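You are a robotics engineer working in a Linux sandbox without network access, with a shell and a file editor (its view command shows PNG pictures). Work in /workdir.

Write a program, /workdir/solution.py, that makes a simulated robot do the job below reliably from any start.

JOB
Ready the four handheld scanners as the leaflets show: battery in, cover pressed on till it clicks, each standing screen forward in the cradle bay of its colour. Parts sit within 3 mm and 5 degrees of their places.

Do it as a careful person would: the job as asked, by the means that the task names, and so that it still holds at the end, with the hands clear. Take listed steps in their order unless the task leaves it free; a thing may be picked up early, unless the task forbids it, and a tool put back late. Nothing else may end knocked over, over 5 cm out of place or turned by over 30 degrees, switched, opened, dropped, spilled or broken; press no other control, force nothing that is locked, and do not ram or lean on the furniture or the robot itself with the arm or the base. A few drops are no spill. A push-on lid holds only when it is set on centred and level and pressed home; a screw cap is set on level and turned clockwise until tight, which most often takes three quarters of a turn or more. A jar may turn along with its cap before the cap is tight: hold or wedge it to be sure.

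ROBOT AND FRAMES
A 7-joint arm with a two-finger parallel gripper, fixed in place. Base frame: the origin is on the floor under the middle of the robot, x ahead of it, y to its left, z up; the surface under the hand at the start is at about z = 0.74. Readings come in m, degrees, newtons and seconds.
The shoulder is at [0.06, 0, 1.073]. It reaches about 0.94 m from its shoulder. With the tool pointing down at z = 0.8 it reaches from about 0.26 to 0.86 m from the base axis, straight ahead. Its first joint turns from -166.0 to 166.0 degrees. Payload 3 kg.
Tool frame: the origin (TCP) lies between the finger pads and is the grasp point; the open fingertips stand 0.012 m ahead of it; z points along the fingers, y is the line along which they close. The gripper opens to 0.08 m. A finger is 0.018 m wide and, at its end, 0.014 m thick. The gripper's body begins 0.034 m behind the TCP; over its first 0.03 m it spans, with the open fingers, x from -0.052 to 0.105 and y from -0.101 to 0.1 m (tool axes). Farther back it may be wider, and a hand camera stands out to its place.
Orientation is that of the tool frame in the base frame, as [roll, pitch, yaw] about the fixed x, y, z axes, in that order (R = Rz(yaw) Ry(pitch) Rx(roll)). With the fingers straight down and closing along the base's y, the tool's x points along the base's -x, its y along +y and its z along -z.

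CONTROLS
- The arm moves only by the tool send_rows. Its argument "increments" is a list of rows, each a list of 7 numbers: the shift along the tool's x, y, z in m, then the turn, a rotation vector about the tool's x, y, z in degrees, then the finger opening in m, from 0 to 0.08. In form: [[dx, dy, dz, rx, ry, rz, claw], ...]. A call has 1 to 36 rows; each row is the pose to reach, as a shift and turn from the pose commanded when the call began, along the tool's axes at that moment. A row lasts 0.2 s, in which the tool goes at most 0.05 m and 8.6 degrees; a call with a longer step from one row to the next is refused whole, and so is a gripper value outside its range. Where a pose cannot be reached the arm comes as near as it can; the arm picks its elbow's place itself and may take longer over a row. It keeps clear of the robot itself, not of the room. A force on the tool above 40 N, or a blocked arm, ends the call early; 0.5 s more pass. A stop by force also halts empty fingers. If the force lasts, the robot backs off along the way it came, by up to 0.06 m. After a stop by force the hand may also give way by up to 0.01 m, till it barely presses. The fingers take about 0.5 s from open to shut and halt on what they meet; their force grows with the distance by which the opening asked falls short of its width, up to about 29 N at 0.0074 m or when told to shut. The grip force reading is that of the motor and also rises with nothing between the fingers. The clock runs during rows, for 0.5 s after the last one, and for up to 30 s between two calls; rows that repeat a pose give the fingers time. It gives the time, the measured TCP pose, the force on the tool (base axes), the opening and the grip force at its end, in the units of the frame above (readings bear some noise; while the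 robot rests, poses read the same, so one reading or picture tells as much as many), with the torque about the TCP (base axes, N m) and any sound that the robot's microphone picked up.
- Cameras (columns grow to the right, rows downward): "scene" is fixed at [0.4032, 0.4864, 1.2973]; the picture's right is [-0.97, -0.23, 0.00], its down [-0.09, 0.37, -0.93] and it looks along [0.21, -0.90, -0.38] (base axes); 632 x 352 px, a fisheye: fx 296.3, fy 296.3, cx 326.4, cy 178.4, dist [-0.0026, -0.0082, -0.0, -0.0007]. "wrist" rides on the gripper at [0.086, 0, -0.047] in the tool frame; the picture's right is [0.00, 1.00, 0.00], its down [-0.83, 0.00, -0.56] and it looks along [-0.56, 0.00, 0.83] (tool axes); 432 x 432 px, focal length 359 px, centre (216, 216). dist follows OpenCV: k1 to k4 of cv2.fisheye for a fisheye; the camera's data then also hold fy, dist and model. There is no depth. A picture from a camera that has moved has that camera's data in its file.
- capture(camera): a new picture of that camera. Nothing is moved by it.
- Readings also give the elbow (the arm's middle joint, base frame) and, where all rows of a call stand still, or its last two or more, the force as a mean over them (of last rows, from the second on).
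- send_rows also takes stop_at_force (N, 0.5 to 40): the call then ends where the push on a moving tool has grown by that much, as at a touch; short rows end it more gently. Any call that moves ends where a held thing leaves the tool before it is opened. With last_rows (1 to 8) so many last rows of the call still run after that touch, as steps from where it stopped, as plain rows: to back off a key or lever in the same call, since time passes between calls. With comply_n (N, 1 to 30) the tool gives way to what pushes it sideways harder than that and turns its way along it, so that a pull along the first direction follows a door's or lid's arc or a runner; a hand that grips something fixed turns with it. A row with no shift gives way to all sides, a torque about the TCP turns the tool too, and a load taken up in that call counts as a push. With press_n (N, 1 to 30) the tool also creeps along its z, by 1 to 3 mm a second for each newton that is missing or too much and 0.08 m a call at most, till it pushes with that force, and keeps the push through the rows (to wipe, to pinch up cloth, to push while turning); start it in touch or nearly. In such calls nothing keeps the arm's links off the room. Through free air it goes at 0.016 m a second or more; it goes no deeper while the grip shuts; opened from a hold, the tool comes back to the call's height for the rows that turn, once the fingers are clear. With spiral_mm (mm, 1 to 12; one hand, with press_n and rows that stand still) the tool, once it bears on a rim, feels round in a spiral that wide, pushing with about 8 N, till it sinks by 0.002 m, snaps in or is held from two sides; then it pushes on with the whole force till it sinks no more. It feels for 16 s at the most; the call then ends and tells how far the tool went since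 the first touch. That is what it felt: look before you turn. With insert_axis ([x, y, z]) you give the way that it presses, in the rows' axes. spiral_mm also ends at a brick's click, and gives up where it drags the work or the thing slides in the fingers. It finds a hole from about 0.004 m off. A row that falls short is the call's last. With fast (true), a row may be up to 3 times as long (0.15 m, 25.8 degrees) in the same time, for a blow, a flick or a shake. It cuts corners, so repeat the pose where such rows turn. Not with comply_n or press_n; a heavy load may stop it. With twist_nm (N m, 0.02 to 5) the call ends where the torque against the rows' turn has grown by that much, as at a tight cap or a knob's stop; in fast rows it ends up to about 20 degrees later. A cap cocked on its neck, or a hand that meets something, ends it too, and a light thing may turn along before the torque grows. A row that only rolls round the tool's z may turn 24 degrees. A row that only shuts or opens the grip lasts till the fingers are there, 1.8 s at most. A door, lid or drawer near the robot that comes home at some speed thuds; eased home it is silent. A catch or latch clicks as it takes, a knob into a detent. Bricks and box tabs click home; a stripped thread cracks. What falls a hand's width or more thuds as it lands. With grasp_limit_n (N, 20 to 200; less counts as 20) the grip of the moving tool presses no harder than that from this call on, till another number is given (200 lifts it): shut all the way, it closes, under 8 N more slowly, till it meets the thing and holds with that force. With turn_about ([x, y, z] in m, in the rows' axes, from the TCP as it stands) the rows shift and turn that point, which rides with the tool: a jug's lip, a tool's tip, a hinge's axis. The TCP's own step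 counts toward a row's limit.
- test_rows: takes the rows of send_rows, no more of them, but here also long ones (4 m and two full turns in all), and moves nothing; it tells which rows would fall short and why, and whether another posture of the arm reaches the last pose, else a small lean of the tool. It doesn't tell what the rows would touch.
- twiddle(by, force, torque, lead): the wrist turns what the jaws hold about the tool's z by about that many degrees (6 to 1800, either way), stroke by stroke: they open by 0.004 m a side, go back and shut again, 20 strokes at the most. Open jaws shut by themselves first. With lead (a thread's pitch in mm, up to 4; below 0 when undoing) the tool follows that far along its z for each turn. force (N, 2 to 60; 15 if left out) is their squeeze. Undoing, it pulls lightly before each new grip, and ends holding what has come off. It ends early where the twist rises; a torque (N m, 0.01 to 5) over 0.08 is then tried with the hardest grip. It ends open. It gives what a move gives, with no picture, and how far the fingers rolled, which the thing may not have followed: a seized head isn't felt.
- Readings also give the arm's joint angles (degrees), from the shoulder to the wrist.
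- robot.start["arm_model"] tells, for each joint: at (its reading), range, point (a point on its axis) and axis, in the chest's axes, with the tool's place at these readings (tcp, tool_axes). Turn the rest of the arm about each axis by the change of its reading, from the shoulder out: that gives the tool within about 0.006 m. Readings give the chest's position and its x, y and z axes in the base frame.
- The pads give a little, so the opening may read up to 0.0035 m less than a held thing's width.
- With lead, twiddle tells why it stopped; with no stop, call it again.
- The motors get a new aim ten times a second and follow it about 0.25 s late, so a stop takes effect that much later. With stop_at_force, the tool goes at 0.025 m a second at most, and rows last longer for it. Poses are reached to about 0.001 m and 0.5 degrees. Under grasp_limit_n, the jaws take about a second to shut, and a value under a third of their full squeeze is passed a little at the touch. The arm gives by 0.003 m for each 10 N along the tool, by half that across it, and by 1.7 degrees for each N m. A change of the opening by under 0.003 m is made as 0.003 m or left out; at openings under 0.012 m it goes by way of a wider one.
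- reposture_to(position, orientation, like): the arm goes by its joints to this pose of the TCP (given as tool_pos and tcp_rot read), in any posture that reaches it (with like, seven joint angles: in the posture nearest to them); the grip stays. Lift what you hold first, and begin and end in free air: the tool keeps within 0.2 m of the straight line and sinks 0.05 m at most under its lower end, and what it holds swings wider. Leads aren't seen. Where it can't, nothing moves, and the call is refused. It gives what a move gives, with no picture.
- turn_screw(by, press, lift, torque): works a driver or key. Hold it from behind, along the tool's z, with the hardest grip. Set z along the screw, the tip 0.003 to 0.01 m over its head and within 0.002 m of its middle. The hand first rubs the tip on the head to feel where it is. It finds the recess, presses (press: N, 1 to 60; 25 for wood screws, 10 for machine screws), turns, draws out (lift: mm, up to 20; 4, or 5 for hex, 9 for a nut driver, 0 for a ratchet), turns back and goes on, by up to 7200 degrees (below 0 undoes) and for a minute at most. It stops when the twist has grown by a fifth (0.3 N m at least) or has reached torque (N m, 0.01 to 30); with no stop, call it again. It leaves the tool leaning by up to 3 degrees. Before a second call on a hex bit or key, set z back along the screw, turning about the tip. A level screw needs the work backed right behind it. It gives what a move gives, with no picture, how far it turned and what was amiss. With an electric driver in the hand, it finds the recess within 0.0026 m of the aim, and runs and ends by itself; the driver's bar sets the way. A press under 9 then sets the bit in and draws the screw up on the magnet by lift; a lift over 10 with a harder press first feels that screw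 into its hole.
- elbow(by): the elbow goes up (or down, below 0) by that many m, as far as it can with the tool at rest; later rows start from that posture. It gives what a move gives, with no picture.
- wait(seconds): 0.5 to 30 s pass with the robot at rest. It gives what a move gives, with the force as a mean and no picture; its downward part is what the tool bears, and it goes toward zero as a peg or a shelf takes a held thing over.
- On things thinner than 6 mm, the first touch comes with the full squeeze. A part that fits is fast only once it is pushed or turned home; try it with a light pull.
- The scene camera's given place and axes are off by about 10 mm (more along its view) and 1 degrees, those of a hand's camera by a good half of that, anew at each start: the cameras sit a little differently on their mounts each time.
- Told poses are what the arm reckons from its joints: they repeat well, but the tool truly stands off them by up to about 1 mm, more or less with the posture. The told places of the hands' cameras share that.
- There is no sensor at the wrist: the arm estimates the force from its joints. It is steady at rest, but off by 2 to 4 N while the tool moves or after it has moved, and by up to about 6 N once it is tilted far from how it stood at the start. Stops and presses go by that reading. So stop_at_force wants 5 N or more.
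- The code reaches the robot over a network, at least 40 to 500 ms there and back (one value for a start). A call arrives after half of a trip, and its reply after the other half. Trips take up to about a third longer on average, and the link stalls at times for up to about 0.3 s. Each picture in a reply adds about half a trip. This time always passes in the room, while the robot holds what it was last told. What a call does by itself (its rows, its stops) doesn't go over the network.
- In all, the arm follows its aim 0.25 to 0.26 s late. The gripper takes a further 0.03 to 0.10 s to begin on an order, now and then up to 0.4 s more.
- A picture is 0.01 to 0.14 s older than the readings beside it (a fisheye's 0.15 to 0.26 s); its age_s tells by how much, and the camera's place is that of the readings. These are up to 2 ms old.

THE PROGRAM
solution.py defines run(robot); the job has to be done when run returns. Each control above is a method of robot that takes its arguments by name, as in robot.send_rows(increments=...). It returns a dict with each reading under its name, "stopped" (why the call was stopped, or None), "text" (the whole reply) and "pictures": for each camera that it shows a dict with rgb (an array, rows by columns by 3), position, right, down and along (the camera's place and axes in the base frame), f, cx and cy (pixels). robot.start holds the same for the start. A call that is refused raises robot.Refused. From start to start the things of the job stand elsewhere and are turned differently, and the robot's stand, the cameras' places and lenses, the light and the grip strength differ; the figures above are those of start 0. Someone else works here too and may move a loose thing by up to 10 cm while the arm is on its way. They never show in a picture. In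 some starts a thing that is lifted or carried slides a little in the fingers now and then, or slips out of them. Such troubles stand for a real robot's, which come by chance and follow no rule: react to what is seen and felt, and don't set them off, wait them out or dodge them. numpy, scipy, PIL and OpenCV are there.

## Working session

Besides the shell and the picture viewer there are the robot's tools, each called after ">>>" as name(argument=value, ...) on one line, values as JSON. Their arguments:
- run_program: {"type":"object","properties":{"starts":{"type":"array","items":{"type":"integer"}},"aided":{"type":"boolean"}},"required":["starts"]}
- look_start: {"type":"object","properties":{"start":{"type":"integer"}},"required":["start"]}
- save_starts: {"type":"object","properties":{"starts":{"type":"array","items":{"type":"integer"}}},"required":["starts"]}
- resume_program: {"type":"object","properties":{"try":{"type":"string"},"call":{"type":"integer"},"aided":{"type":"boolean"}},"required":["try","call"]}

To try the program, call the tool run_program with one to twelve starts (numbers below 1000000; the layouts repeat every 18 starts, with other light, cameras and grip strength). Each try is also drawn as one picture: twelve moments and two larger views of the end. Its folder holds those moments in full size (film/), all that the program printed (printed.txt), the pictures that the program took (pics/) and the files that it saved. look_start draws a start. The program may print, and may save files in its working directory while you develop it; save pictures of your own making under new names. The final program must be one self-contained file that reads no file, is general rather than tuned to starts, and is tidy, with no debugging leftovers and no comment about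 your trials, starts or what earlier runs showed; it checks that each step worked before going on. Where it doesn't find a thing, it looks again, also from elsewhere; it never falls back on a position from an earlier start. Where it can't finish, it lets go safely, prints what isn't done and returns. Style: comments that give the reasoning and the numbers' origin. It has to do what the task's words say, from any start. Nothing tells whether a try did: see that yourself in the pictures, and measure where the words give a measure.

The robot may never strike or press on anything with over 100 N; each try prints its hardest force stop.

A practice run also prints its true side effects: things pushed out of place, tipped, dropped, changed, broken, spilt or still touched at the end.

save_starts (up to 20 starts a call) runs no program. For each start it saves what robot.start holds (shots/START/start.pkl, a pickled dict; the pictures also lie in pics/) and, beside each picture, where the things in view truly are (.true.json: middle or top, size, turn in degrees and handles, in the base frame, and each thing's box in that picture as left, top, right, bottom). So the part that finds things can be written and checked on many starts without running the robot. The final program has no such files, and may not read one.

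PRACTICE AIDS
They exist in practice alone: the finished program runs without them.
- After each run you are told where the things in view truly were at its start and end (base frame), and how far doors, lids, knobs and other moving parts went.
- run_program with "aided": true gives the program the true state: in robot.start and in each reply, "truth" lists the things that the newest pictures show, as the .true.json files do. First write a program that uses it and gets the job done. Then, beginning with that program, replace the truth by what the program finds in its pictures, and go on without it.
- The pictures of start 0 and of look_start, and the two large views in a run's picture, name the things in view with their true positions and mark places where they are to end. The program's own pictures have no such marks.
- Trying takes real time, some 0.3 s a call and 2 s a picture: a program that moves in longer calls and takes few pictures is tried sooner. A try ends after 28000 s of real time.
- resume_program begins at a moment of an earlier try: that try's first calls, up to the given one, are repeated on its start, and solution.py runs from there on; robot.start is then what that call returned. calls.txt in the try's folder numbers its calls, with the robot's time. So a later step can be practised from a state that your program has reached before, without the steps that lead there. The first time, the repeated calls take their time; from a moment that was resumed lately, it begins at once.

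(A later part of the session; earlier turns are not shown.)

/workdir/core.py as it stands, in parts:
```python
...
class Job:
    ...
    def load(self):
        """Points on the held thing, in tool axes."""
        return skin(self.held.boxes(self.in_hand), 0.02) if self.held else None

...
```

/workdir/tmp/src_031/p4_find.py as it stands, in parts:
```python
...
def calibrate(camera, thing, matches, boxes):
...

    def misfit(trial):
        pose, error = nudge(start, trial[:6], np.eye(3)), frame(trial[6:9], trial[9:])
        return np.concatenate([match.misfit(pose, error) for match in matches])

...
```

```bash
cd /workdir && sed -n 1740,2030p solution.py
```

```text
        # From very close the hand may hide all but the lengthwise edges.
        same = gap(pose, scanner.pose) < 0.003 and (match.quality if match.seen > 0.35
                                                    else match.share()) > FAIR
        if not same and match.quality < GOOD:
            self.bench.lose(scanner)
            raise Setback(f"the {scanner.name} is no longer where it was")
        scanner.pose = pose

    def line_up(self, scanner, part):
        """Hover over the seat, and steer by pictures that show both the part and the scanner."""
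        for looks in range(4):
            aim = self.plan.seat_aim(scanner, part.kind, self.in_hand)
            if aim is None:
                raise Setback(f"the {scanner.name} cannot be reached")
            # From any lower, the part's edge would be lost in its own shadow.
            if looks and self.arm.miss(raised(aim, 0.04)) < 0.004:
                break
            self.travel(raised(aim, 0.04))
            view = self.look()
            self.measure_part(view)
            if not self.holds_squarely(part.kind):
                raise Setback(f"the {part.name} has slid in the fingers")
            self.measure_scanner(view, scanner, view.held)
        self.move([raised(aim, 0.016)], step=0.015)       # 7 mm above the first touch
        self.settle(raised(aim, 0.016))
        return aim

    def seat(self, scanner, part):
        """Lower the held part onto its seat. Tells whether it went home."""
        aim = self.line_up(scanner, part)
        # A part that has caught on the rim stays 8 mm up; a cover rests 1.5 mm up till pressed.
        if self.lower(raised(aim, -0.002), step=0.003) < 0.0065:
            view = self.look()
            self.measure_scanner(view, scanner, view.held)
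            off = inv(scanner.pose @ SEAT[part.kind]) @ self.arm.tool @ self.in_hand
            if np.hypot(*off[:2, 3]) < 0.004 and (part.kind == "battery" or self.click()):
                return True
        self.move([raised(self.arm.aim, 0.025)], step=0.01)
        return False

    def fit(self, scanner, kind):
        """Put a battery into a scanner, or click a cover onto it, and see that it sits."""
        plan = self.plan
        # The plain grip will put the grasp point about 10 mm above the part's middle.
        in_hand = self.in_hand if self.holds_squarely(kind) else inv(tool_pose([0, 0, 0.01, 0, 0]))
        if plan.seat_aim(scanner, kind, in_hand) is None:
            self.shift(scanner, lambda pose: plan.head_grip(scanner, pose, self.full_row(scanner)))
        if not self.holds_squarely(kind):
            self.fetch(kind)
        part = self.held
        if not (self.seat(scanner, part) or self.seat(scanner, part)):
            self.set_down()       # a fresh grip undoes any slide that the pictures did not show
            raise Setback(f"the {kind} does not go onto the {scanner.name}")
        self.let_go()
        self.check_seat(scanner, part)
        self.bench.parts.remove(part)
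        scanner.fitted.append(kind)
        scanner.redraw()

    def click(self):
        """Press the held cover, harder each time, till its catch is heard."""
        for force in (0, 16, 23, 30):
            if force:
                self.arm.send([self.arm.aim] * 7, press_n=force)
            if any(sound in self.arm.reply["text"] for sound in ("snap", "click")):
                self.arm.send([self.arm.aim])    # ease off, or the fingers would sink on opening
                return True
        return False

    def check_seat(self, scanner, part):
        """See that the part sits as it should. If not, it counts as a loose one again."""
        view = self.look()
        try:
            self.measure_scanner(view, scanner, part.boxes(scanner.pose @ SEAT[part.kind], 0.001))
        except Setback:
            return        # moved since, with the part: it will be looked for with the part on
        seat = scanner.pose @ SEAT[part.kind]
        part.pose, match = refine(view, part, seat, (0.002, 0.002, 0.002, 2, 2, 2),
                                  [(scanner.pose, scanner.half - 0.0005)])
        askew, unseen = gap(part.pose, seat) > 0.003 or tilt(part.pose) > 5, match.quality < FAIR
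        # A black cover may be hard to make out, but its click outweighs a poor picture.
        if (askew and match.quality > GOOD) if part.kind == "cover" else (askew or unseen):
            if unseen:
                self.bench.lose(part)
            raise Setback(f"the {part.kind} does not sit right on the {scanner.name}")

    # ---- the cradle

    def full_row(self, scanner):
        """The boxes that the other scanners will fill once they stand in their bays."""
        return [box for other in self.bench.scanners if other is not scanner
                for box in other.boxes(self.bench.berth(other))]

    def make_way(self, scanner):
        """Move a scanner if it cannot be raised where it lies, now or when the others stand."""
        def suits(pose):
            return self.plan.head_grip(scanner, pose, self.full_row(scanner))

        self.set_down()
        if scanner.lost:
            raise Setback(f"the {scanner.name} is no longer where it was")
        if not suits(scanner.pose):
            self.shift(scanner, suits)

    def pinch(self):
        """Hold the scanner so lightly that it can swing. The grip goes in steps of 3 to 6 N."""
        short = 0.0004
        for _ in range(9):
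            self.arm.grip(self.grip.width + 0.004)   # the fingers make no move under 3 mm
            self.arm.grip(self.grip.width - short)
            force = self.arm.reply["finger_force"]
            if PINCH[0] < force < PINCH[1]:
                break
            short += 0.0003 if force < PINCH[1] else -0.0002

    def measure_hang(self, view):
        """Measure how the scanner hangs in the fingers. Gives the pitch that sets it upright."""
        scanner, tool, axes = self.held, view.tool, view.tool[:3, :3]
        pose, match = refine(view, scanner, tool @ self.in_hand, SWUNG, (), axes)
        if match.quality < GOOD:
            # Beyond these angles its screen would be seen edge on, and fit any line.
            guesses = [tool @ hanging(pitch) for pitch in range(-28, 41, 4)]
            shifts = grid(range(-6, 7), [0], range(-5, 7)) * 0.002 @ axes.T
            other, rival = search(view, scanner, guesses, shifts, SWUNG, (), axes)
            if rival and rival.quality > match.quality:
                pose, match = other, rival
        # Its sides may be lost against what is behind it, but not the frame of its screen.
        if match.quality < FAIR and match.share(match.points["painted"]) < 0.9:
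            raise Setback(f"the {scanner.name} cannot be made out in the fingers")
        self.in_hand = inv(tool) @ pose
        view.held = scanner.boxes(pose, 0.002)
        return bearing(-self.in_hand[2::-2, 0])

    def raise_up(self, scanner):
        """Take a scanner near its head, and let it swing down between the pads."""
        grip = self.reach_for(scanner, lambda: self.plan.head_grip(scanner))
        self.close_on(scanner, grip)
        self.pinch()
        way, wanted = self.plan.swing(scanner, grip), self.plan.dock_pitch(scanner)
        self.in_hand = hanging(wanted)
        try:
            self.arm.send([aim for a, b in zip([self.arm.aim, *way], way)
                           for aim in between(a, b, 0.012, 4)] + [way[-1]] * 2)
            self.check_hold()
            for again in (True, True, False):
                pitch = self.measure_hang(self.look())
                # Upright on the spot: a wrist that has passed through straight must return so.
                self.lean(pitch)
                holds = [frame(turn=spare * Y) @ self.in_hand for spare in (-2, 2)]
                if not again or all(self.plan.dock_aim(scanner, h) is not None for h in holds):
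                    break
                self.turn_on_tail(wanted)
        finally:
            if self.held:
                self.arm.grip(0)

    def turn_on_tail(self, pitch):
        """Stand the loosely held scanner on the table, which keeps it upright as the hand leans."""
        pose = self.arm.tool @ self.in_hand
        # Going 2 mm too far, and 3 mm more on the way, only slides it deeper between the pads.
        down = raised(self.arm.aim, -gap(resting(self.held, pose, self.camera.table), pose) - 0.002)
        leant = raised(np.r_[down[:4], pitch], -0.003)
        self.move([down, leant, raised(leant, 0.015)], step=0.004, turn=2.5)
        self.in_hand = hanging(pitch)

    def lean(self, pitch):
        """Change the hand's pitch where it is, rising as far as that needs."""
        for rise in (0.012, 0.03, 0.06, 0.1):
            start = raised(self.arm.aim, rise)
            end = np.r_[start[:4], pitch]
            if self.plan.room(between(start, end, 1, 6), self.arm.opening, self.bench.boxes(),
                              self.load()) > 0.004:
                return self.move([start, end], turn=5)
        raise Setback("there is no room to lean the hand")

    def dock(self, scanner):
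        """Stand a scanner in its bay, and see that it stands right."""
        bench, cradle = self.bench, self.bench.cradle
        if scanner.docked:        # it slipped, but into its place
            return
        self.make_way(scanner)
        self.raise_up(scanner)
        for _ in range(3):
            for looks in range(4):
                aim = self.plan.dock_aim(scanner, self.in_hand)
                if aim is None:
                    raise Setback(f"the {scanner.name} hangs at the wrong angle for its bay")
                if looks and self.arm.miss(raised(aim, HOVER)) < 0.002:
                    break
                self.travel(raised(aim, HOVER))
                view = self.look()
                self.measure_hang(view)
                pose, match = refine(view, cradle, cradle.pose, (0.002, 0.002, 0, 0, 0, 0.2),
                                     bench.boxes([cradle]) + view.held)
                if match.quality > GOOD and len(match.points) > 30:
                    cradle.pose = pose
            self.settle(raised(aim, HOVER))
            if self.lower(raised(aim, -0.003), force=10, step=0.004) < 0.007:
                break
            self.move([raised(aim, HOVER)], step=0.01)
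        else:
            raise Setback(f"the {scanner.name} does not go into its bay")
        self.let_go()
        if not bench.in_berth(scanner, self.look()):
            bench.lose(scanner)
            raise Setback(f"the {scanner.name} does not stand right in its bay")

    # ---- the whole

    def rise(self, height):
        """Go straight up to this height above the table, or as near to it as the arm can."""
        short = max(0, self.camera.table + height - self.arm.aim[2])
        self.arm.follow([raised(self.arm.aim, short)], step=0.02)
        self.check_hold()

    def recover(self):
        """After a setback: get clear, find what has gone astray, and take it off other things."""
        self.rise(0.1)
        self.seek()
        for part in self.bench.loose("battery") + self.bench.loose("cover"):
            flat = resting(part, level(part.pose), self.camera.table)
            if (gap(flat, part.pose) > 0.004 or tilt(part.pose) > 3) and self.plan.any_grip(part):
                self.shift(part, partial(self.plan.plain_grip, part))

    def attempt(self, step, *arguments):
        """Carry out a step, recovering from setbacks. Tells whether it was done."""
        setbacks = Counter()
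        # Bad luck is worth another try, but not the same setback over and over.
        while setbacks.total() < TRIES and max(setbacks.values(), default=0) < TRIES // 2:
            try:
                if setbacks:
                    self.recover()
                else:
                    self.seek()
                for thing in arguments:
                    if isinstance(thing, Thing) and thing.lost:
                        raise Setback(f"the {thing.name} is not to be found")
                step(*arguments)
                return True
            except Setback as setback:
                print(f"Setback: {setback}.")
                setbacks[str(setback)] += 1
        return False

    def work(self):
        scanners = self.bench.scanners
        for kind, before in (("battery", []), ("cover", ["battery"])):
            for scanner in scanners:
                if scanner.fitted == before:
                    self.attempt(self.fit, scanner, kind)
        ready = [each for each in scanners if "cover" in each.fitted and not each.docked]
        for scanner in ready:
            self.attempt(self.make_way, scanner)
        for scanner in ready:
            self.attempt(self.dock, scanner)

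    def stand_back(self):
        """End with empty fingers, well clear of everything, and see that the row still stands."""
        bench = self.bench
        with suppress(Setback):
            self.set_down()
        with suppress(Setback):
            if self.held:         # with no clear patch to be had, it goes on whatever is below
                self.lower(np.r_[self.arm.aim[:2], self.camera.table, self.arm.aim[3:]])
                self.let_go()
        self.rise(0.25)
        standing = [scanner for scanner in bench.scanners if scanner.docked]
        if standing:
            view = self.look_at(carry(bench.cradle.pose, 0.11 * Z), 0.4, (20, 5))
            for scanner in standing:
                bench.in_berth(scanner, view)

    def report(self):
        for scanner in self.bench.scanners:
            undone = [f"no {kind}" for kind in SEAT if kind not in scanner.fitted]
            undone += [] if scanner.docked else ["not in its bay"]
            if undone:
                print(f"Not done: the {scanner.name} ({', '.join(undone)}).")


def run(robot):
    job = Job(robot)
    if job.attempt(job.get_bearings):
        for _ in range(2):        # what failed at first may work once the table is emptier
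            job.work()
            job.attempt(job.stand_back)
            if all(scanner.docked for scanner in job.bench.scanners):
                break
    else:
        job.attempt(job.stand_back)
    job.report()
```

```bash
cd /workdir && sed -i 's/def misfit(trial):/def misfit(guess):/; s/nudge(start, trial\[:6\], np.eye(3)), frame(trial\[6:9\], trial\[9:\])/nudge(start, guess[:6], np.eye(3)), frame(guess[6:9], guess[9:])/' src/p4_find.py && sh mk.sh final && grep -n -i "trial\|INJECT\|open(\|pickle\|truth" solution.py; grep -n "def misfit(guess)" -A3 solution.py; rm -rf tmp/src_037; cp -r src tmp/src_037; md5sum solution.py
```

```text
2030 solution.py
620:    def misfit(guess):
621-        pose, error = nudge(start, guess[:6], np.eye(3)), frame(guess[6:9], guess[9:])
622-        return np.concatenate([match.misfit(pose, error) for match in matches])
623-
ef68df9157cad3b16dfcf50118664435  solution.py
```

>>> run_program(starts=[72,73,74,75,76,77,78,79,80,81,82,83])

```text
start 72: the program ran to its end; ended at 566 s after 296 calls; force stops 0; side effects: none; picture: runs/037_start72/film.png
truly, at the start (base frame, m): yellow handheld scanner middle [0.513, 0.062, 0.752], turned -88.0 degrees; blue battery middle [0.507, 0.487, 0.748], turned -6.0 degrees; red handheld scanner middle [0.691, 0.319, 0.752], turned 150.0 degrees; blue battery middle [0.664, 0.45, 0.748], turned 92.0 degrees; green handheld scanner middle [0.628, -0.019, 0.752], turned 87.0 degrees; blue battery middle [0.47, 0.343, 0.748], turned 150.0 degrees; white handheld scanner middle [0.586, 0.15, 0.752], turned 84.0 degrees; blue battery middle [0.574, 0.396, 0.748], turned 175.0 degrees; black battery cover middle [0.429, -0.211, 0.746], turned 28.0 degrees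; black battery cover middle [0.609, -0.221, 0.746], turned -104.0 degrees; black battery cover middle [0.557, -0.125, 0.746], turned -132.0 degrees; black battery cover middle [0.767, -0.279, 0.746], turned -38.0 degrees
truly, at the end (base frame, m): yellow handheld scanner middle [0.78, 0.232, 0.831], turned 90.0 degrees; red handheld scanner middle [0.781, 0.144, 0.831], turned 90.0 degrees; green handheld scanner middle [0.781, 0.056, 0.831], turned 90.0 degrees; white handheld scanner middle [0.781, -0.032, 0.831], turned 90.0 degrees; black battery cover middle [0.799, 0.232, 0.835], turned -90.0 degrees; black battery cover middle [0.799, 0.144, 0.835], turned -90.0 degrees

start 73: the program ran to its end; ended at 618 s after 318 calls; force stops 0; side effects: none; picture: runs/037_start73/film.png
truly, at the start (base frame, m): yellow handheld scanner middle [0.593, -0.097, 0.752], turned 91.0 degrees; blue battery middle [0.48, 0.348, 0.748], turned -165.0 degrees; red handheld scanner middle [0.65, 0.147, 0.752], turned -98.0 degrees; blue battery middle [0.473, 0.1, 0.748], turned 12.0 degrees; green handheld scanner middle [0.567, -0.214, 0.752], turned 103.0 degrees; blue battery middle [0.795, 0.23, 0.748], turned -29.0 degrees; white handheld scanner middle [0.53, -0.01, 0.752], turned -81.0 degrees; blue battery middle [0.626, 0.383, 0.748], turned -125.0 degrees; black battery cover middle [0.592, -0.48, 0.746], turned 96.0 degrees; black battery cover middle [0.533, -0.371, 0.746], turned -6.0 degrees; black battery cover middle [0.73, -0.318, 0.746], turned -152.0 degrees; black battery cover middle [0.715, -0.502, 0.746], turned -47.0 degrees
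truly, at the end (base frame, m): yellow handheld scanner middle [0.781, 0.082, 0.831], turned 90.0 degrees; red handheld scanner middle [0.78, -0.006, 0.831], turned 90.0 degrees; green handheld scanner middle [0.78, -0.094, 0.831], turned 90.0 degrees; white handheld scanner middle [0.78, -0.182, 0.831], turned 90.0 degrees

start 74: the program ran to its end; ended at 519 s after 293 calls; force stops 0; side effects: none; picture: runs/037_start74/film.png
truly, at the start (base frame, m): yellow handheld scanner middle [0.327, 0.386, 0.752], turned -168.0 degrees; blue battery middle [0.126, 0.795, 0.748], turned 146.0 degrees; red handheld scanner middle [0.237, 0.565, 0.752], turned 146.0 degrees; blue battery middle [0.059, 0.701, 0.748], turned -145.0 degrees; green handheld scanner middle [0.455, 0.229, 0.752], turned 93.0 degrees; blue battery middle [0.193, 0.686, 0.748], turned -146.0 degrees; white handheld scanner middle [0.36, 0.658, 0.752], turned 54.0 degrees; blue battery middle [0.214, 0.765, 0.748], turned 69.0 degrees; black battery cover middle [0.657, 0.374, 0.746], turned 133.0 degrees; black battery cover middle [0.745, 0.207, 0.746], turned 129.0 degrees; black battery cover middle [0.567, 0.471, 0.746], turned 26.0 degrees; black battery cover middle [0.732, 0.33, 0.746], turned 74.0 degrees
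truly, at the end (base frame, m): yellow handheld scanner middle [0.459, 0.716, 0.831], turned 135.0 degrees; red handheld scanner middle [0.521, 0.654, 0.831], turned 135.0 degrees; green handheld scanner middle [0.583, 0.592, 0.831], turned 135.0 degrees; white handheld scanner middle [0.645, 0.529, 0.831], turned 135.0 degrees; black battery cover middle [0.472, 0.729, 0.835], turned 135.0 degrees; black battery cover middle [0.596, 0.605, 0.835], turned 135.0 degrees

start 75: the program ran to its end; ended at 580 s after 340 calls; force stops 0; side effects: none; picture: runs/037_start75/film.png
truly, at the start (base frame, m): yellow handheld scanner middle [0.468, -0.126, 0.752], turned -167.0 degrees; blue battery middle [0.728, 0.393, 0.748], turned -173.0 degrees; red handheld scanner middle [0.449, 0.383, 0.752], turned 112.0 degrees; blue battery middle [0.715, 0.523, 0.748], turned 150.0 degrees; green handheld scanner middle [0.636, 0.008, 0.752], turned 90.0 degrees; blue battery middle [0.513, 0.521, 0.748], turned 179.0 degrees; white handheld scanner middle [0.608, 0.127, 0.752], turned -2.0 degrees; blue battery middle [0.566, 0.336, 0.748], turned 1.0 degrees; black battery cover middle [0.679, -0.092, 0.746], turned 153.0 degrees; black battery cover middle [0.686, -0.288, 0.746], turned 13.0 degrees; black battery cover middle [0.503, 0.046, 0.746], turned 136.0 degrees; black battery cover middle [0.775, -0.167, 0.746], turned -91.0 degrees
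truly, at the end (base frame, m): yellow handheld scanner middle [0.78, 0.281, 0.831], turned 90.0 degrees; red handheld scanner middle [0.78, 0.194, 0.831], turned 90.0 degrees; green handheld scanner middle [0.78, 0.105, 0.831], turned 90.0 degrees; white handheld scanner middle [0.78, 0.018, 0.831], turned 90.0 degrees; black battery cover middle [0.799, 0.281, 0.835], turned 90.0 degrees
Setback: the fingers did not get the cover.
Setback: the white scanner cannot be made out in the fingers.

start 76: the program ran to its end; ended at 465 s after 264 calls; force stops 0; side effects: none; picture: runs/037_start76/film.png
truly, at the start (base frame, m): yellow handheld scanner middle [0.543, 0.414, 0.752], turned 112.0 degrees; blue battery middle [0.346, 0.575, 0.748], turned -80.0 degrees; red handheld scanner middle [0.38, 0.738, 0.752], turned -25.0 degrees; blue battery middle [0.288, 0.424, 0.748], turned 160.0 degrees; green handheld scanner middle [0.713, 0.323, 0.752], turned 124.0 degrees; blue battery middle [0.252, 0.654, 0.748], turned 156.0 degrees; white handheld scanner middle [0.433, 0.524, 0.752], turned 151.0 degrees; blue battery middle [0.167, 0.725, 0.748], turned 19.0 degrees; black battery cover middle [0.421, 0.234, 0.746], turned 88.0 degrees; black battery cover middle [0.646, 0.21, 0.746], turned 45.0 degrees; black battery cover middle [0.372, 0.326, 0.746], turned 45.0 degrees; black battery cover middle [0.816, 0.16, 0.746], turned 56.0 degrees
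truly, at the end (base frame, m): yellow handheld scanner middle [0.493, 0.681, 0.831], turned 135.0 degrees; red handheld scanner middle [0.556, 0.619, 0.831], turned 135.0 degrees; green handheld scanner middle [0.618, 0.556, 0.831], turned 135.0 degrees; white handheld scanner middle [0.68, 0.494, 0.831], turned 135.0 degrees; black battery cover middle [0.506, 0.694, 0.835], turned 135.0 degrees; black battery cover middle [0.631, 0.569, 0.835], turned 135.0 degrees; black battery cover middle [0.569, 0.632, 0.835], turned 135.0 degrees; black battery cover middle [0.693, 0.507, 0.835], turned 135.0 degrees

start 77: the program ran to its end; ended at 625 s after 330 calls; force stops 0; side effects: none; picture: runs/037_start77/film.png
truly, at the start (base frame, m): yellow handheld scanner middle [0.416, 0.431, 0.752], turned 143.0 degrees; blue battery middle [0.251, 0.611, 0.748], turned 151.0 degrees; red handheld scanner middle [0.332, 0.577, 0.752], turned -52.0 degrees; blue battery middle [0.088, 0.685, 0.748], turned -177.0 degrees; green handheld scanner middle [0.62, 0.398, 0.752], turned -64.0 degrees; blue battery middle [0.217, 0.818, 0.748], turned 85.0 degrees; white handheld scanner middle [0.407, 0.54, 0.752], turned 135.0 degrees; blue battery middle [0.311, 0.706, 0.748], turned -34.0 degrees; black battery cover middle [0.713, 0.318, 0.746], turned 54.0 degrees; black battery cover middle [0.799, 0.244, 0.746], turned 133.0 degrees; black battery cover middle [0.805, 0.394, 0.746], turned -130.0 degrees; black battery cover middle [0.618, 0.129, 0.746], turned -15.0 degrees
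truly, at the end (base frame, m): yellow handheld scanner middle [0.458, 0.716, 0.831], turned 135.0 degrees; red handheld scanner middle [0.521, 0.653, 0.831], turned 134.0 degrees; green handheld scanner middle [0.582, 0.591, 0.831], turned 135.0 degrees; white handheld scanner middle [0.645, 0.529, 0.831], turned 135.0 degrees; black battery cover middle [0.471, 0.729, 0.835], turned -45.0 degrees

start 78: the program ran to its end; ended at 443 s after 268 calls; force stops 0; side effects: none; picture: runs/037_start78/film.png
truly, at the start (base frame, m): yellow handheld scanner middle [0.624, 0.066, 0.752], turned 91.0 degrees; blue battery middle [0.498, 0.069, 0.748], turned 159.0 degrees; red handheld scanner middle [0.464, 0.287, 0.752], turned 95.0 degrees; blue battery middle [0.475, 0.199, 0.748], turned 71.0 degrees; green handheld scanner middle [0.611, -0.026, 0.752], turned 76.0 degrees; blue battery middle [0.572, 0.375, 0.748], turned -42.0 degrees; white handheld scanner middle [0.633, 0.167, 0.752], turned 91.0 degrees; blue battery middle [0.532, 0.472, 0.748], turned -174.0 degrees; black battery cover middle [0.512, -0.188, 0.746], turned -56.0 degrees; black battery cover middle [0.606, -0.15, 0.746], turned 3.0 degrees; black battery cover middle [0.693, -0.35, 0.746], turned 166.0 degrees; black battery cover middle [0.692, -0.153, 0.746], turned 155.0 degrees
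truly, at the end (base frame, m): yellow handheld scanner middle [0.781, 0.231, 0.831], turned 90.0 degrees; red handheld scanner middle [0.78, 0.143, 0.831], turned 90.0 degrees; green handheld scanner middle [0.78, 0.056, 0.831], turned 90.0 degrees; white handheld scanner middle [0.78, -0.032, 0.831], turned 90.0 degrees; black battery cover middle [0.799, 0.231, 0.835], turned -90.0 degrees; black battery cover middle [0.799, 0.143, 0.835], turned 90.0 degrees; black battery cover middle [0.798, 0.055, 0.835], turned 90.0 degrees

start 79: the program ran to its end; ended at 535 s after 312 calls; force stops 0; side effects: none; picture: runs/037_start79/film.png
truly, at the start (base frame, m): yellow handheld scanner middle [0.441, 0.359, 0.752], turned -44.0 degrees; blue battery middle [0.269, 0.739, 0.748], turned -52.0 degrees; red handheld scanner middle [0.321, 0.598, 0.752], turned -155.0 degrees; blue battery middle [0.164, 0.683, 0.748], turned -150.0 degrees; green handheld scanner middle [0.567, 0.381, 0.752], turned 135.0 degrees; blue battery middle [0.271, 0.501, 0.748], turned 39.0 degrees; white handheld scanner middle [0.386, 0.435, 0.752], turned 141.0 degrees; blue battery middle [0.24, 0.815, 0.748], turned 62.0 degrees; black battery cover middle [0.574, 0.251, 0.746], turned -14.0 degrees; black battery cover middle [0.495, 0.16, 0.746], turned 133.0 degrees; black battery cover middle [0.747, 0.381, 0.746], turned -14.0 degrees; black battery cover middle [0.834, 0.289, 0.746], turned 59.0 degrees
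truly, at the end (base frame, m): yellow handheld scanner middle [0.494, 0.68, 0.831], turned 135.0 degrees; red handheld scanner middle [0.556, 0.619, 0.831], turned 135.0 degrees; green handheld scanner middle [0.617, 0.556, 0.831], turned 135.0 degrees; white handheld scanner middle [0.68, 0.494, 0.831], turned 135.0 degrees; black battery cover middle [0.693, 0.507, 0.835], turned 135.0 degrees
Setback: the white scanner cannot be made out in the fingers.

start 80: the program ran to its end; ended at 444 s after 280 calls; force stops 0; side effects: none; picture: runs/037_start80/film.png
truly, at the start (base frame, m): yellow handheld scanner middle [0.534, 0.12, 0.752], turned 121.0 degrees; blue battery middle [0.572, 0.323, 0.748], turned 152.0 degrees; red handheld scanner middle [0.62, 0.232, 0.752], turned 90.0 degrees; blue battery middle [0.43, 0.246, 0.748], turned -127.0 degrees; green handheld scanner middle [0.626, -0.023, 0.752], turned 82.0 degrees; blue battery middle [0.503, 0.476, 0.748], turned -88.0 degrees; white handheld scanner middle [0.707, 0.328, 0.752], turned 98.0 degrees; blue battery middle [0.598, 0.419, 0.748], turned -161.0 degrees; black battery cover middle [0.518, -0.141, 0.746], turned 11.0 degrees; black battery cover middle [0.528, -0.238, 0.746], turned -18.0 degrees; black battery cover middle [0.639, -0.114, 0.746], turned -81.0 degrees; black battery cover middle [0.696, -0.215, 0.746], turned 9.0 degrees
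truly, at the end (base frame, m): yellow handheld scanner middle [0.781, 0.231, 0.831], turned 90.0 degrees; red handheld scanner middle [0.781, 0.145, 0.831], turned 90.0 degrees; green handheld scanner middle [0.78, 0.057, 0.831], turned 90.0 degrees; white handheld scanner middle [0.78, -0.032, 0.831], turned 90.0 degrees; black battery cover middle [0.799, 0.231, 0.835], turned 90.0 degrees

start 81: the program ran to its end; ended at 624 s after 358 calls; force stops 0; side effects: none; picture: runs/037_start81/film.png
truly, at the start (base frame, m): yellow handheld scanner middle [0.616, 0.34, 0.752], turned 151.0 degrees; blue battery middle [0.41, 0.346, 0.748], turned 27.0 degrees; red handheld scanner middle [0.535, 0.206, 0.752], turned -85.0 degrees; blue battery middle [0.689, 0.192, 0.748], turned -147.0 degrees; green handheld scanner middle [0.499, -0.084, 0.752], turned -152.0 degrees; blue battery middle [0.742, 0.522, 0.748], turned 7.0 degrees; white handheld scanner middle [0.634, 0.047, 0.752], turned 95.0 degrees; blue battery middle [0.772, 0.312, 0.748], turned 143.0 degrees; black battery cover middle [0.615, -0.331, 0.746], turned 160.0 degrees; black battery cover middle [0.511, -0.332, 0.746], turned -171.0 degrees; black battery cover middle [0.704, -0.213, 0.746], turned -36.0 degrees; black battery cover middle [0.722, -0.378, 0.746], turned -143.0 degrees
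truly, at the end (base frame, m): yellow handheld scanner middle [0.78, 0.183, 0.831], turned 90.0 degrees; red handheld scanner middle [0.78, 0.094, 0.831], turned 90.0 degrees; green handheld scanner middle [0.781, 0.006, 0.831], turned 90.0 degrees; white handheld scanner middle [0.78, -0.083, 0.831], turned 90.0 degrees; black battery cover middle [0.798, 0.094, 0.835], turned -90.0 degrees; black battery cover middle [0.799, 0.183, 0.835], turned -90.0 degrees
Setback: the fingers did not get the battery.
Setback: the cover slipped out of the fingers.
Setback: the green scanner slipped out of the fingers.

start 82: the program ran to its end; ended at 545 s after 312 calls; force stops 0; side effects: none; picture: runs/037_start82/film.png
truly, at the start (base frame, m): yellow handheld scanner middle [0.633, 0.006, 0.752], turned 79.0 degrees; blue battery middle [0.681, 0.33, 0.748], turned 87.0 degrees; red handheld scanner middle [0.566, 0.238, 0.752], turned -24.0 degrees; blue battery middle [0.786, 0.394, 0.748], turned -33.0 degrees; green handheld scanner middle [0.685, -0.295, 0.752], turned 0.0 degrees; blue battery middle [0.449, 0.329, 0.748], turned -119.0 degrees; white handheld scanner middle [0.551, 0.106, 0.752], turned -88.0 degrees; blue battery middle [0.644, 0.486, 0.748], turned 85.0 degrees; black battery cover middle [0.479, -0.024, 0.746], turned -79.0 degrees; black battery cover middle [0.599, -0.344, 0.746], turned 145.0 degrees; black battery cover middle [0.788, -0.252, 0.746], turned -137.0 degrees; black battery cover middle [0.482, -0.111, 0.746], turned -11.0 degrees
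truly, at the end (base frame, m): yellow handheld scanner middle [0.78, 0.181, 0.831], turned 90.0 degrees; red handheld scanner middle [0.78, 0.093, 0.831], turned 90.0 degrees; green handheld scanner middle [0.78, 0.005, 0.831], turned 90.0 degrees; white handheld scanner middle [0.78, -0.082, 0.831], turned 90.0 degrees; black battery cover middle [0.798, 0.181, 0.835], turned -90.0 degrees; black battery cover middle [0.798, 0.005, 0.835], turned -90.0 degrees; black battery cover middle [0.798, -0.082, 0.835], turned 90.0 degrees; black battery cover middle [0.798, 0.093, 0.835], turned 90.0 degrees
Setback: the fingers did not get the battery.

start 83: the program ran to its end; ended at 553 s after 297 calls; force stops 0; side effects: none; picture: runs/037_start83/film.png
truly, at the start (base frame, m): yellow handheld scanner middle [0.627, -0.052, 0.752], turned 93.0 degrees; blue battery middle [0.447, 0.206, 0.748], turned -175.0 degrees; red handheld scanner middle [0.593, 0.164, 0.752], turned 56.0 degrees; blue battery middle [0.762, 0.326, 0.748], turned 179.0 degrees; green handheld scanner middle [0.624, -0.128, 0.752], turned 89.0 degrees; blue battery middle [0.688, 0.353, 0.748], turned 113.0 degrees; white handheld scanner middle [0.512, 0.055, 0.752], turned 89.0 degrees; blue battery middle [0.443, 0.336, 0.748], turned 99.0 degrees; black battery cover middle [0.615, -0.209, 0.746], turned 109.0 degrees; black battery cover middle [0.48, -0.341, 0.746], turned -155.0 degrees; black battery cover middle [0.754, -0.284, 0.746], turned 67.0 degrees; black battery cover middle [0.708, -0.4, 0.746], turned 16.0 degrees
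truly, at the end (base frame, m): yellow handheld scanner middle [0.78, 0.132, 0.831], turned 90.0 degrees; red handheld scanner middle [0.78, 0.044, 0.831], turned 90.0 degrees; green handheld scanner middle [0.78, -0.044, 0.831], turned 90.0 degrees; white handheld scanner middle [0.781, -0.132, 0.831], turned 90.0 degrees; black battery cover middle [0.798, 0.132, 0.835], turned -90.0 degrees
```

View /workdir/runs/037_start81/film.png

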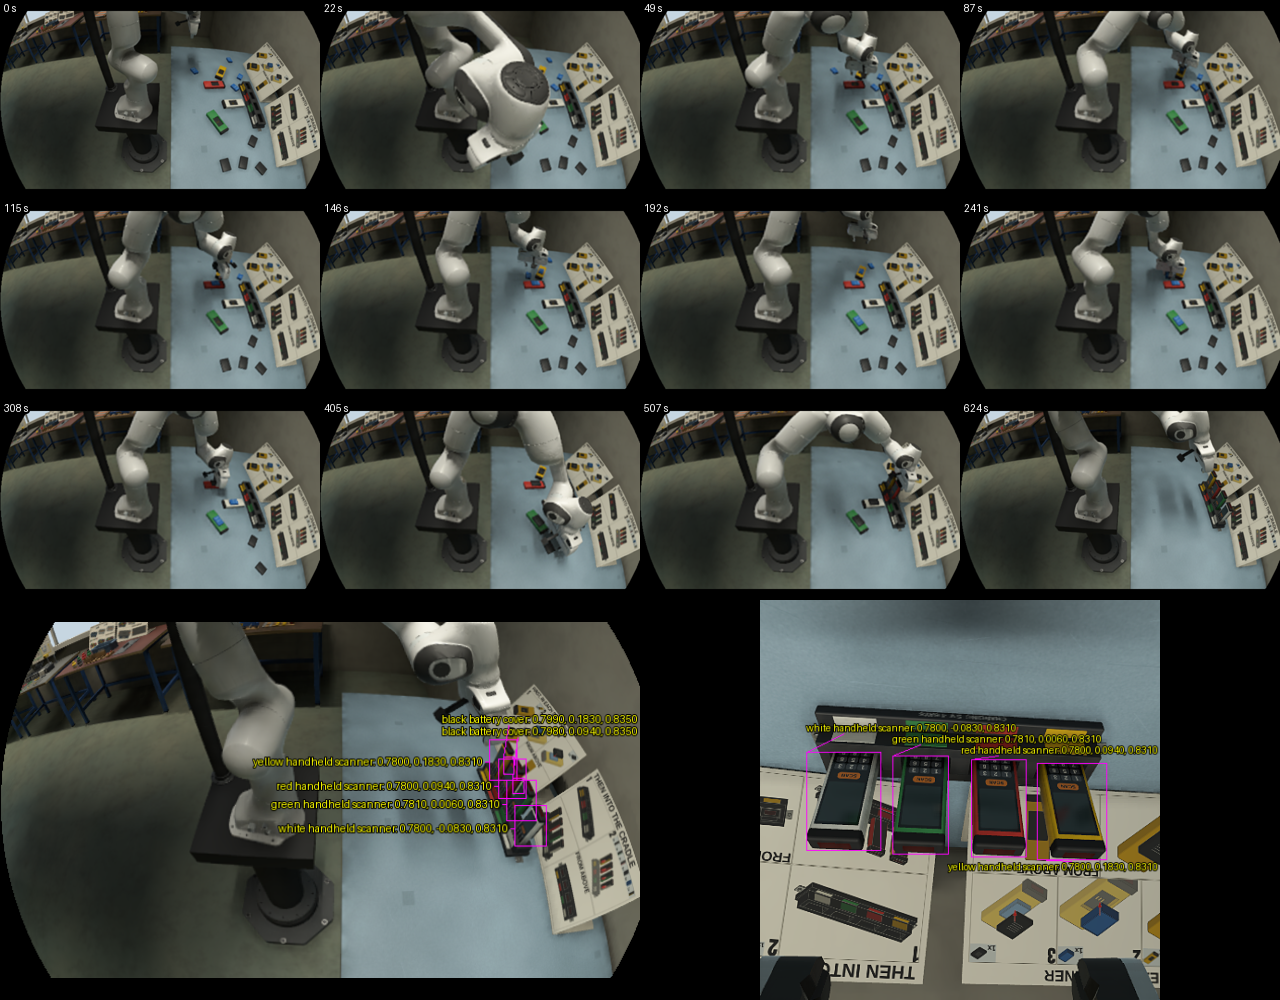

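```bash
cd /workdir && ls runs/037_start81 runs/037_start81/film && ls runs/037_start81/pics | wc -l && head -c 1500 runs/037_start81/calls.txt; for d in runs/037_*; do echo $d $(grep -c -i "snap\|click" $d/calls.txt) $(grep -c -i "thud" $d/calls.txt); done
```

```text
runs/037_start81:
calls.txt
film
film.png
pics
printed.txt
solution.py

runs/037_start81/film:
00_0s.png
01_22s.png
02_49s.png
03_87s.png
04_115s.png
05_146s.png
06_192s.png
07_241s.png
08_308s.png
09_405s.png
10_507s.png
11_624s.png
182
1 3.0 s send_rows
2 3.1 s capture
3 5.3 s send_rows
4 5.4 s capture
5 8.5 s send_rows
6 8.6 s capture
7 10.8 s send_rows
8 10.9 s capture
9 13.2 s send_rows
10 13.2 s capture
11 14.6 s elbow
12 16.8 s send_rows
13 16.9 s capture
14 19.1 s send_rows
15 19.2 s capture
16 20.2 s elbow
17 22.3 s send_rows
18 22.4 s capture
19 23.6 s elbow
20 25.8 s send_rows
21 25.9 s capture
22 31.5 s elbow
23 36.9 s send_rows
24 38.9 s send_rows
25 38.9 s capture
26 39.9 s elbow
27 43.1 s send_rows
28 43.2 s capture
29 46.0 s send_rows
30 46.1 s capture
31 49.4 s send_rows
32 49.5 s capture
33 50.9 s elbow
34 53.5 s send_rows
35 53.6 s capture
36 56.9 s send_rows
37 57.0 s capture
38 58.2 s elbow
39 63.6 s send_rows
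40 65.2 s send_rows
41 65.3 s capture
42 75.6 s send_rows
43 75.7 s capture
44 76.8 s send_rows
45 80.8 s send_rows
46 82.3 s send_rows
47 83.7 s send_rows
48 84.5 s elbow
49 87.3 s send_rows
50 87.4 s capture
51 88.7 s send_rows
52 90.9 s send_rows
53 91.0 s capture
54 92.0 s send_rows
55 93.4 s send_rows
56 93.5 s capture
57 96.6 s send_rows
58 96.7 s capture
59 97.8 s send_rows
60 102.0 s send_rows
61 103.5 s send_rows
62 104.9 s send_rows
63 107.9 s send_rows
64 108.0 s capture
65 109.2 s send_rows
66 110.2 s send_rows
67 112.4 s send_rows
68 112.5 s capture
69 113.5 s send_rows
70 114.9 s send_rows
71 115.1 s capture
72 116.6 s elbow
73 121.6 s send_rows
74 121.7 s capture
75 123.0 s send_rows
76 127.0 s send_rows
77 128.5 s send_rows
78 129.9 s send_rows
79 132.8 s send_rows
8runs/037_start72 0 0
runs/037_start73 0 0
runs/037_start74 0 0
runs/037_start75 0 0
runs/037_start76 0 0
runs/037_start77 0 0
runs/037_start78 0 0
runs/037_start79 0 0
runs/037_start80 0 0
runs/037_start81 0 0
runs/037_start82 0 0
runs/037_start83 0 0
```

```bash
cd /workdir && ls runs/037_start81/pics | head -4; cat > tmp/ends.py <<'E'
import sys,glob
from PIL import Image, ImageDraw
runs=sorted(glob.glob(sys.argv[1]))
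W=400
sheet=Image.new("RGB",(4*W,((len(runs)+3)//4)*W))
for i,r in enumerate(runs):
    p=sorted(glob.glob(r+"/pics/*wrist.png"))[-1]
    im=Image.open(p).convert("RGB").rotate(180).resize((W,W))
    ImageDraw.Draw(im).text((4,4),r[-7:],fill=(255,255,0))
    sheet.paste(im,((i%4)*W,(i//4)*W))
sheet.save(sys.argv[2])
E
python3 tmp/ends.py 'runs/037_*' tmp/ends037.png; cat runs/037_start81/pics/$(ls runs/037_start81/pics | grep json | sed -n 30p)
```

```text
000_scene.json
000_scene.png
000_wrist.json
000_wrist.png
{"position": [0.4921, 0.2173, 0.8907], "right": [-0.9814, 0.1919, -0.0011], "down": [0.158, 0.8112, 0.5631], "along": [0.109, 0.5525, -0.8264], "f": 359.3, "cx": 216.0, "cy": 216.0, "age_s": 0.035}
```

View /workdir/tmp/ends037.png

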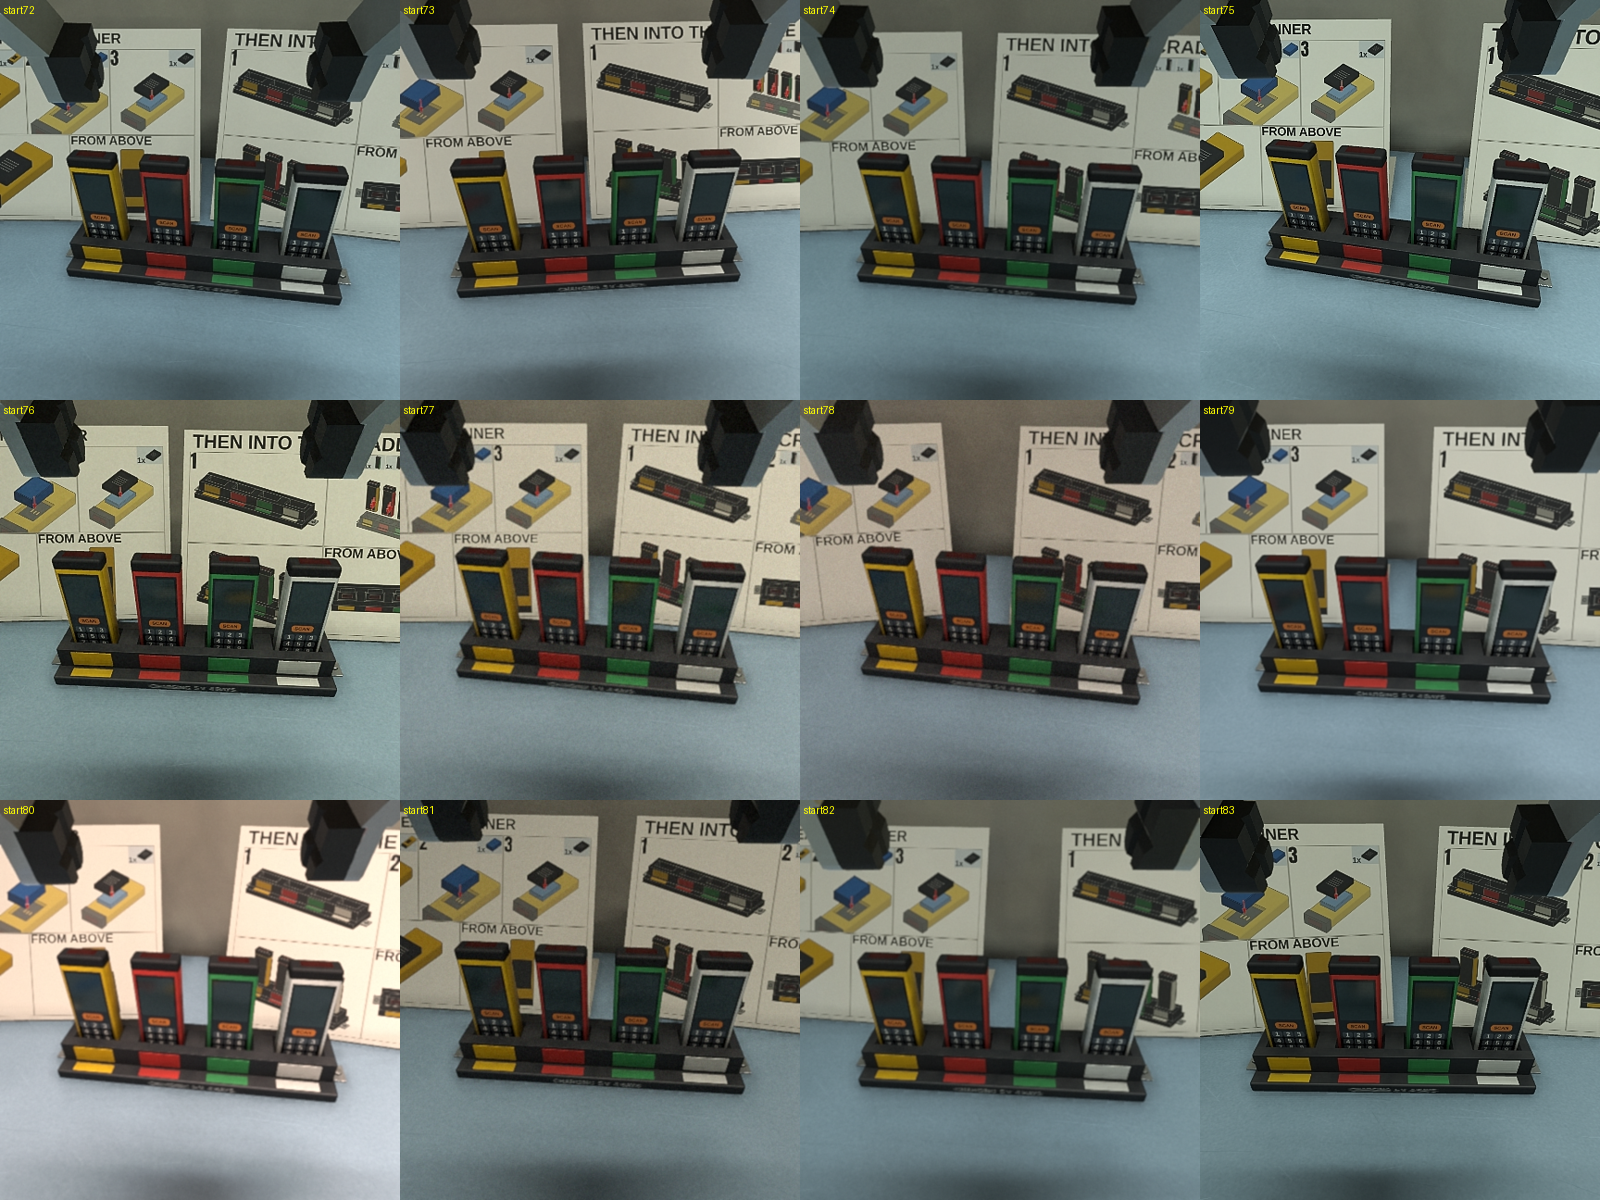

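```bash
cd /workdir && cat > tmp/seats.py <<'E'
import sys,glob,json
from PIL import Image, ImageDraw
runs=sorted(glob.glob(sys.argv[1]))
W=170
rows=[]
for r in runs:
    js=sorted(glob.glob(r+"/pics/*wrist.json"))
    d=[json.load(open(j)) for j in js]
    pick=[]
    for k in range(1,len(d)):
        a,b=d[k-1],d[k]
        # a look at the seat followed by a look 80 mm straight above it
        if abs(b["position"][2]-a["position"][2]-0.08)<0.006 and abs(a["position"][0]-b["position"][0])<0.003 and abs(a["position"][1]-b["position"][1])<0.003 and 0.89<b["position"][2]<0.915:
            pick.append(js[k])
    rows.append((r,pick)); print(r,len(pick))
n=max(len(p) for _,p in rows)
for part,name in ((rows[:6],"a"),(rows[6:],"b")):
    sheet=Image.new("RGB",(n*W,len(part)*W))
    for i,(r,pick) in enumerate(part):
        for k,j in enumerate(pick):
            im=Image.open(j[:-4]+"png").convert("RGB").crop((96,96,336,336)).resize((W,W))
            ImageDraw.Draw(im).text((2,2),r[-2:]+" "+j.split("/")[-1][:3],fill=(255,255,0))
            sheet.paste(im,(k*W,i*W))
    sheet.save(sys.argv[2]+name+".png")
E
python3 tmp/seats.py 'runs/037_*' tmp/seats037
```

```text
runs/037_start72 8
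runs/037_start73 8
runs/037_start74 8
runs/037_start75 8
runs/037_start76 8
runs/037_start77 8
runs/037_start78 8
runs/037_start79 8
runs/037_start80 8
runs/037_start81 8
runs/037_start82 8
runs/037_start83 8
```

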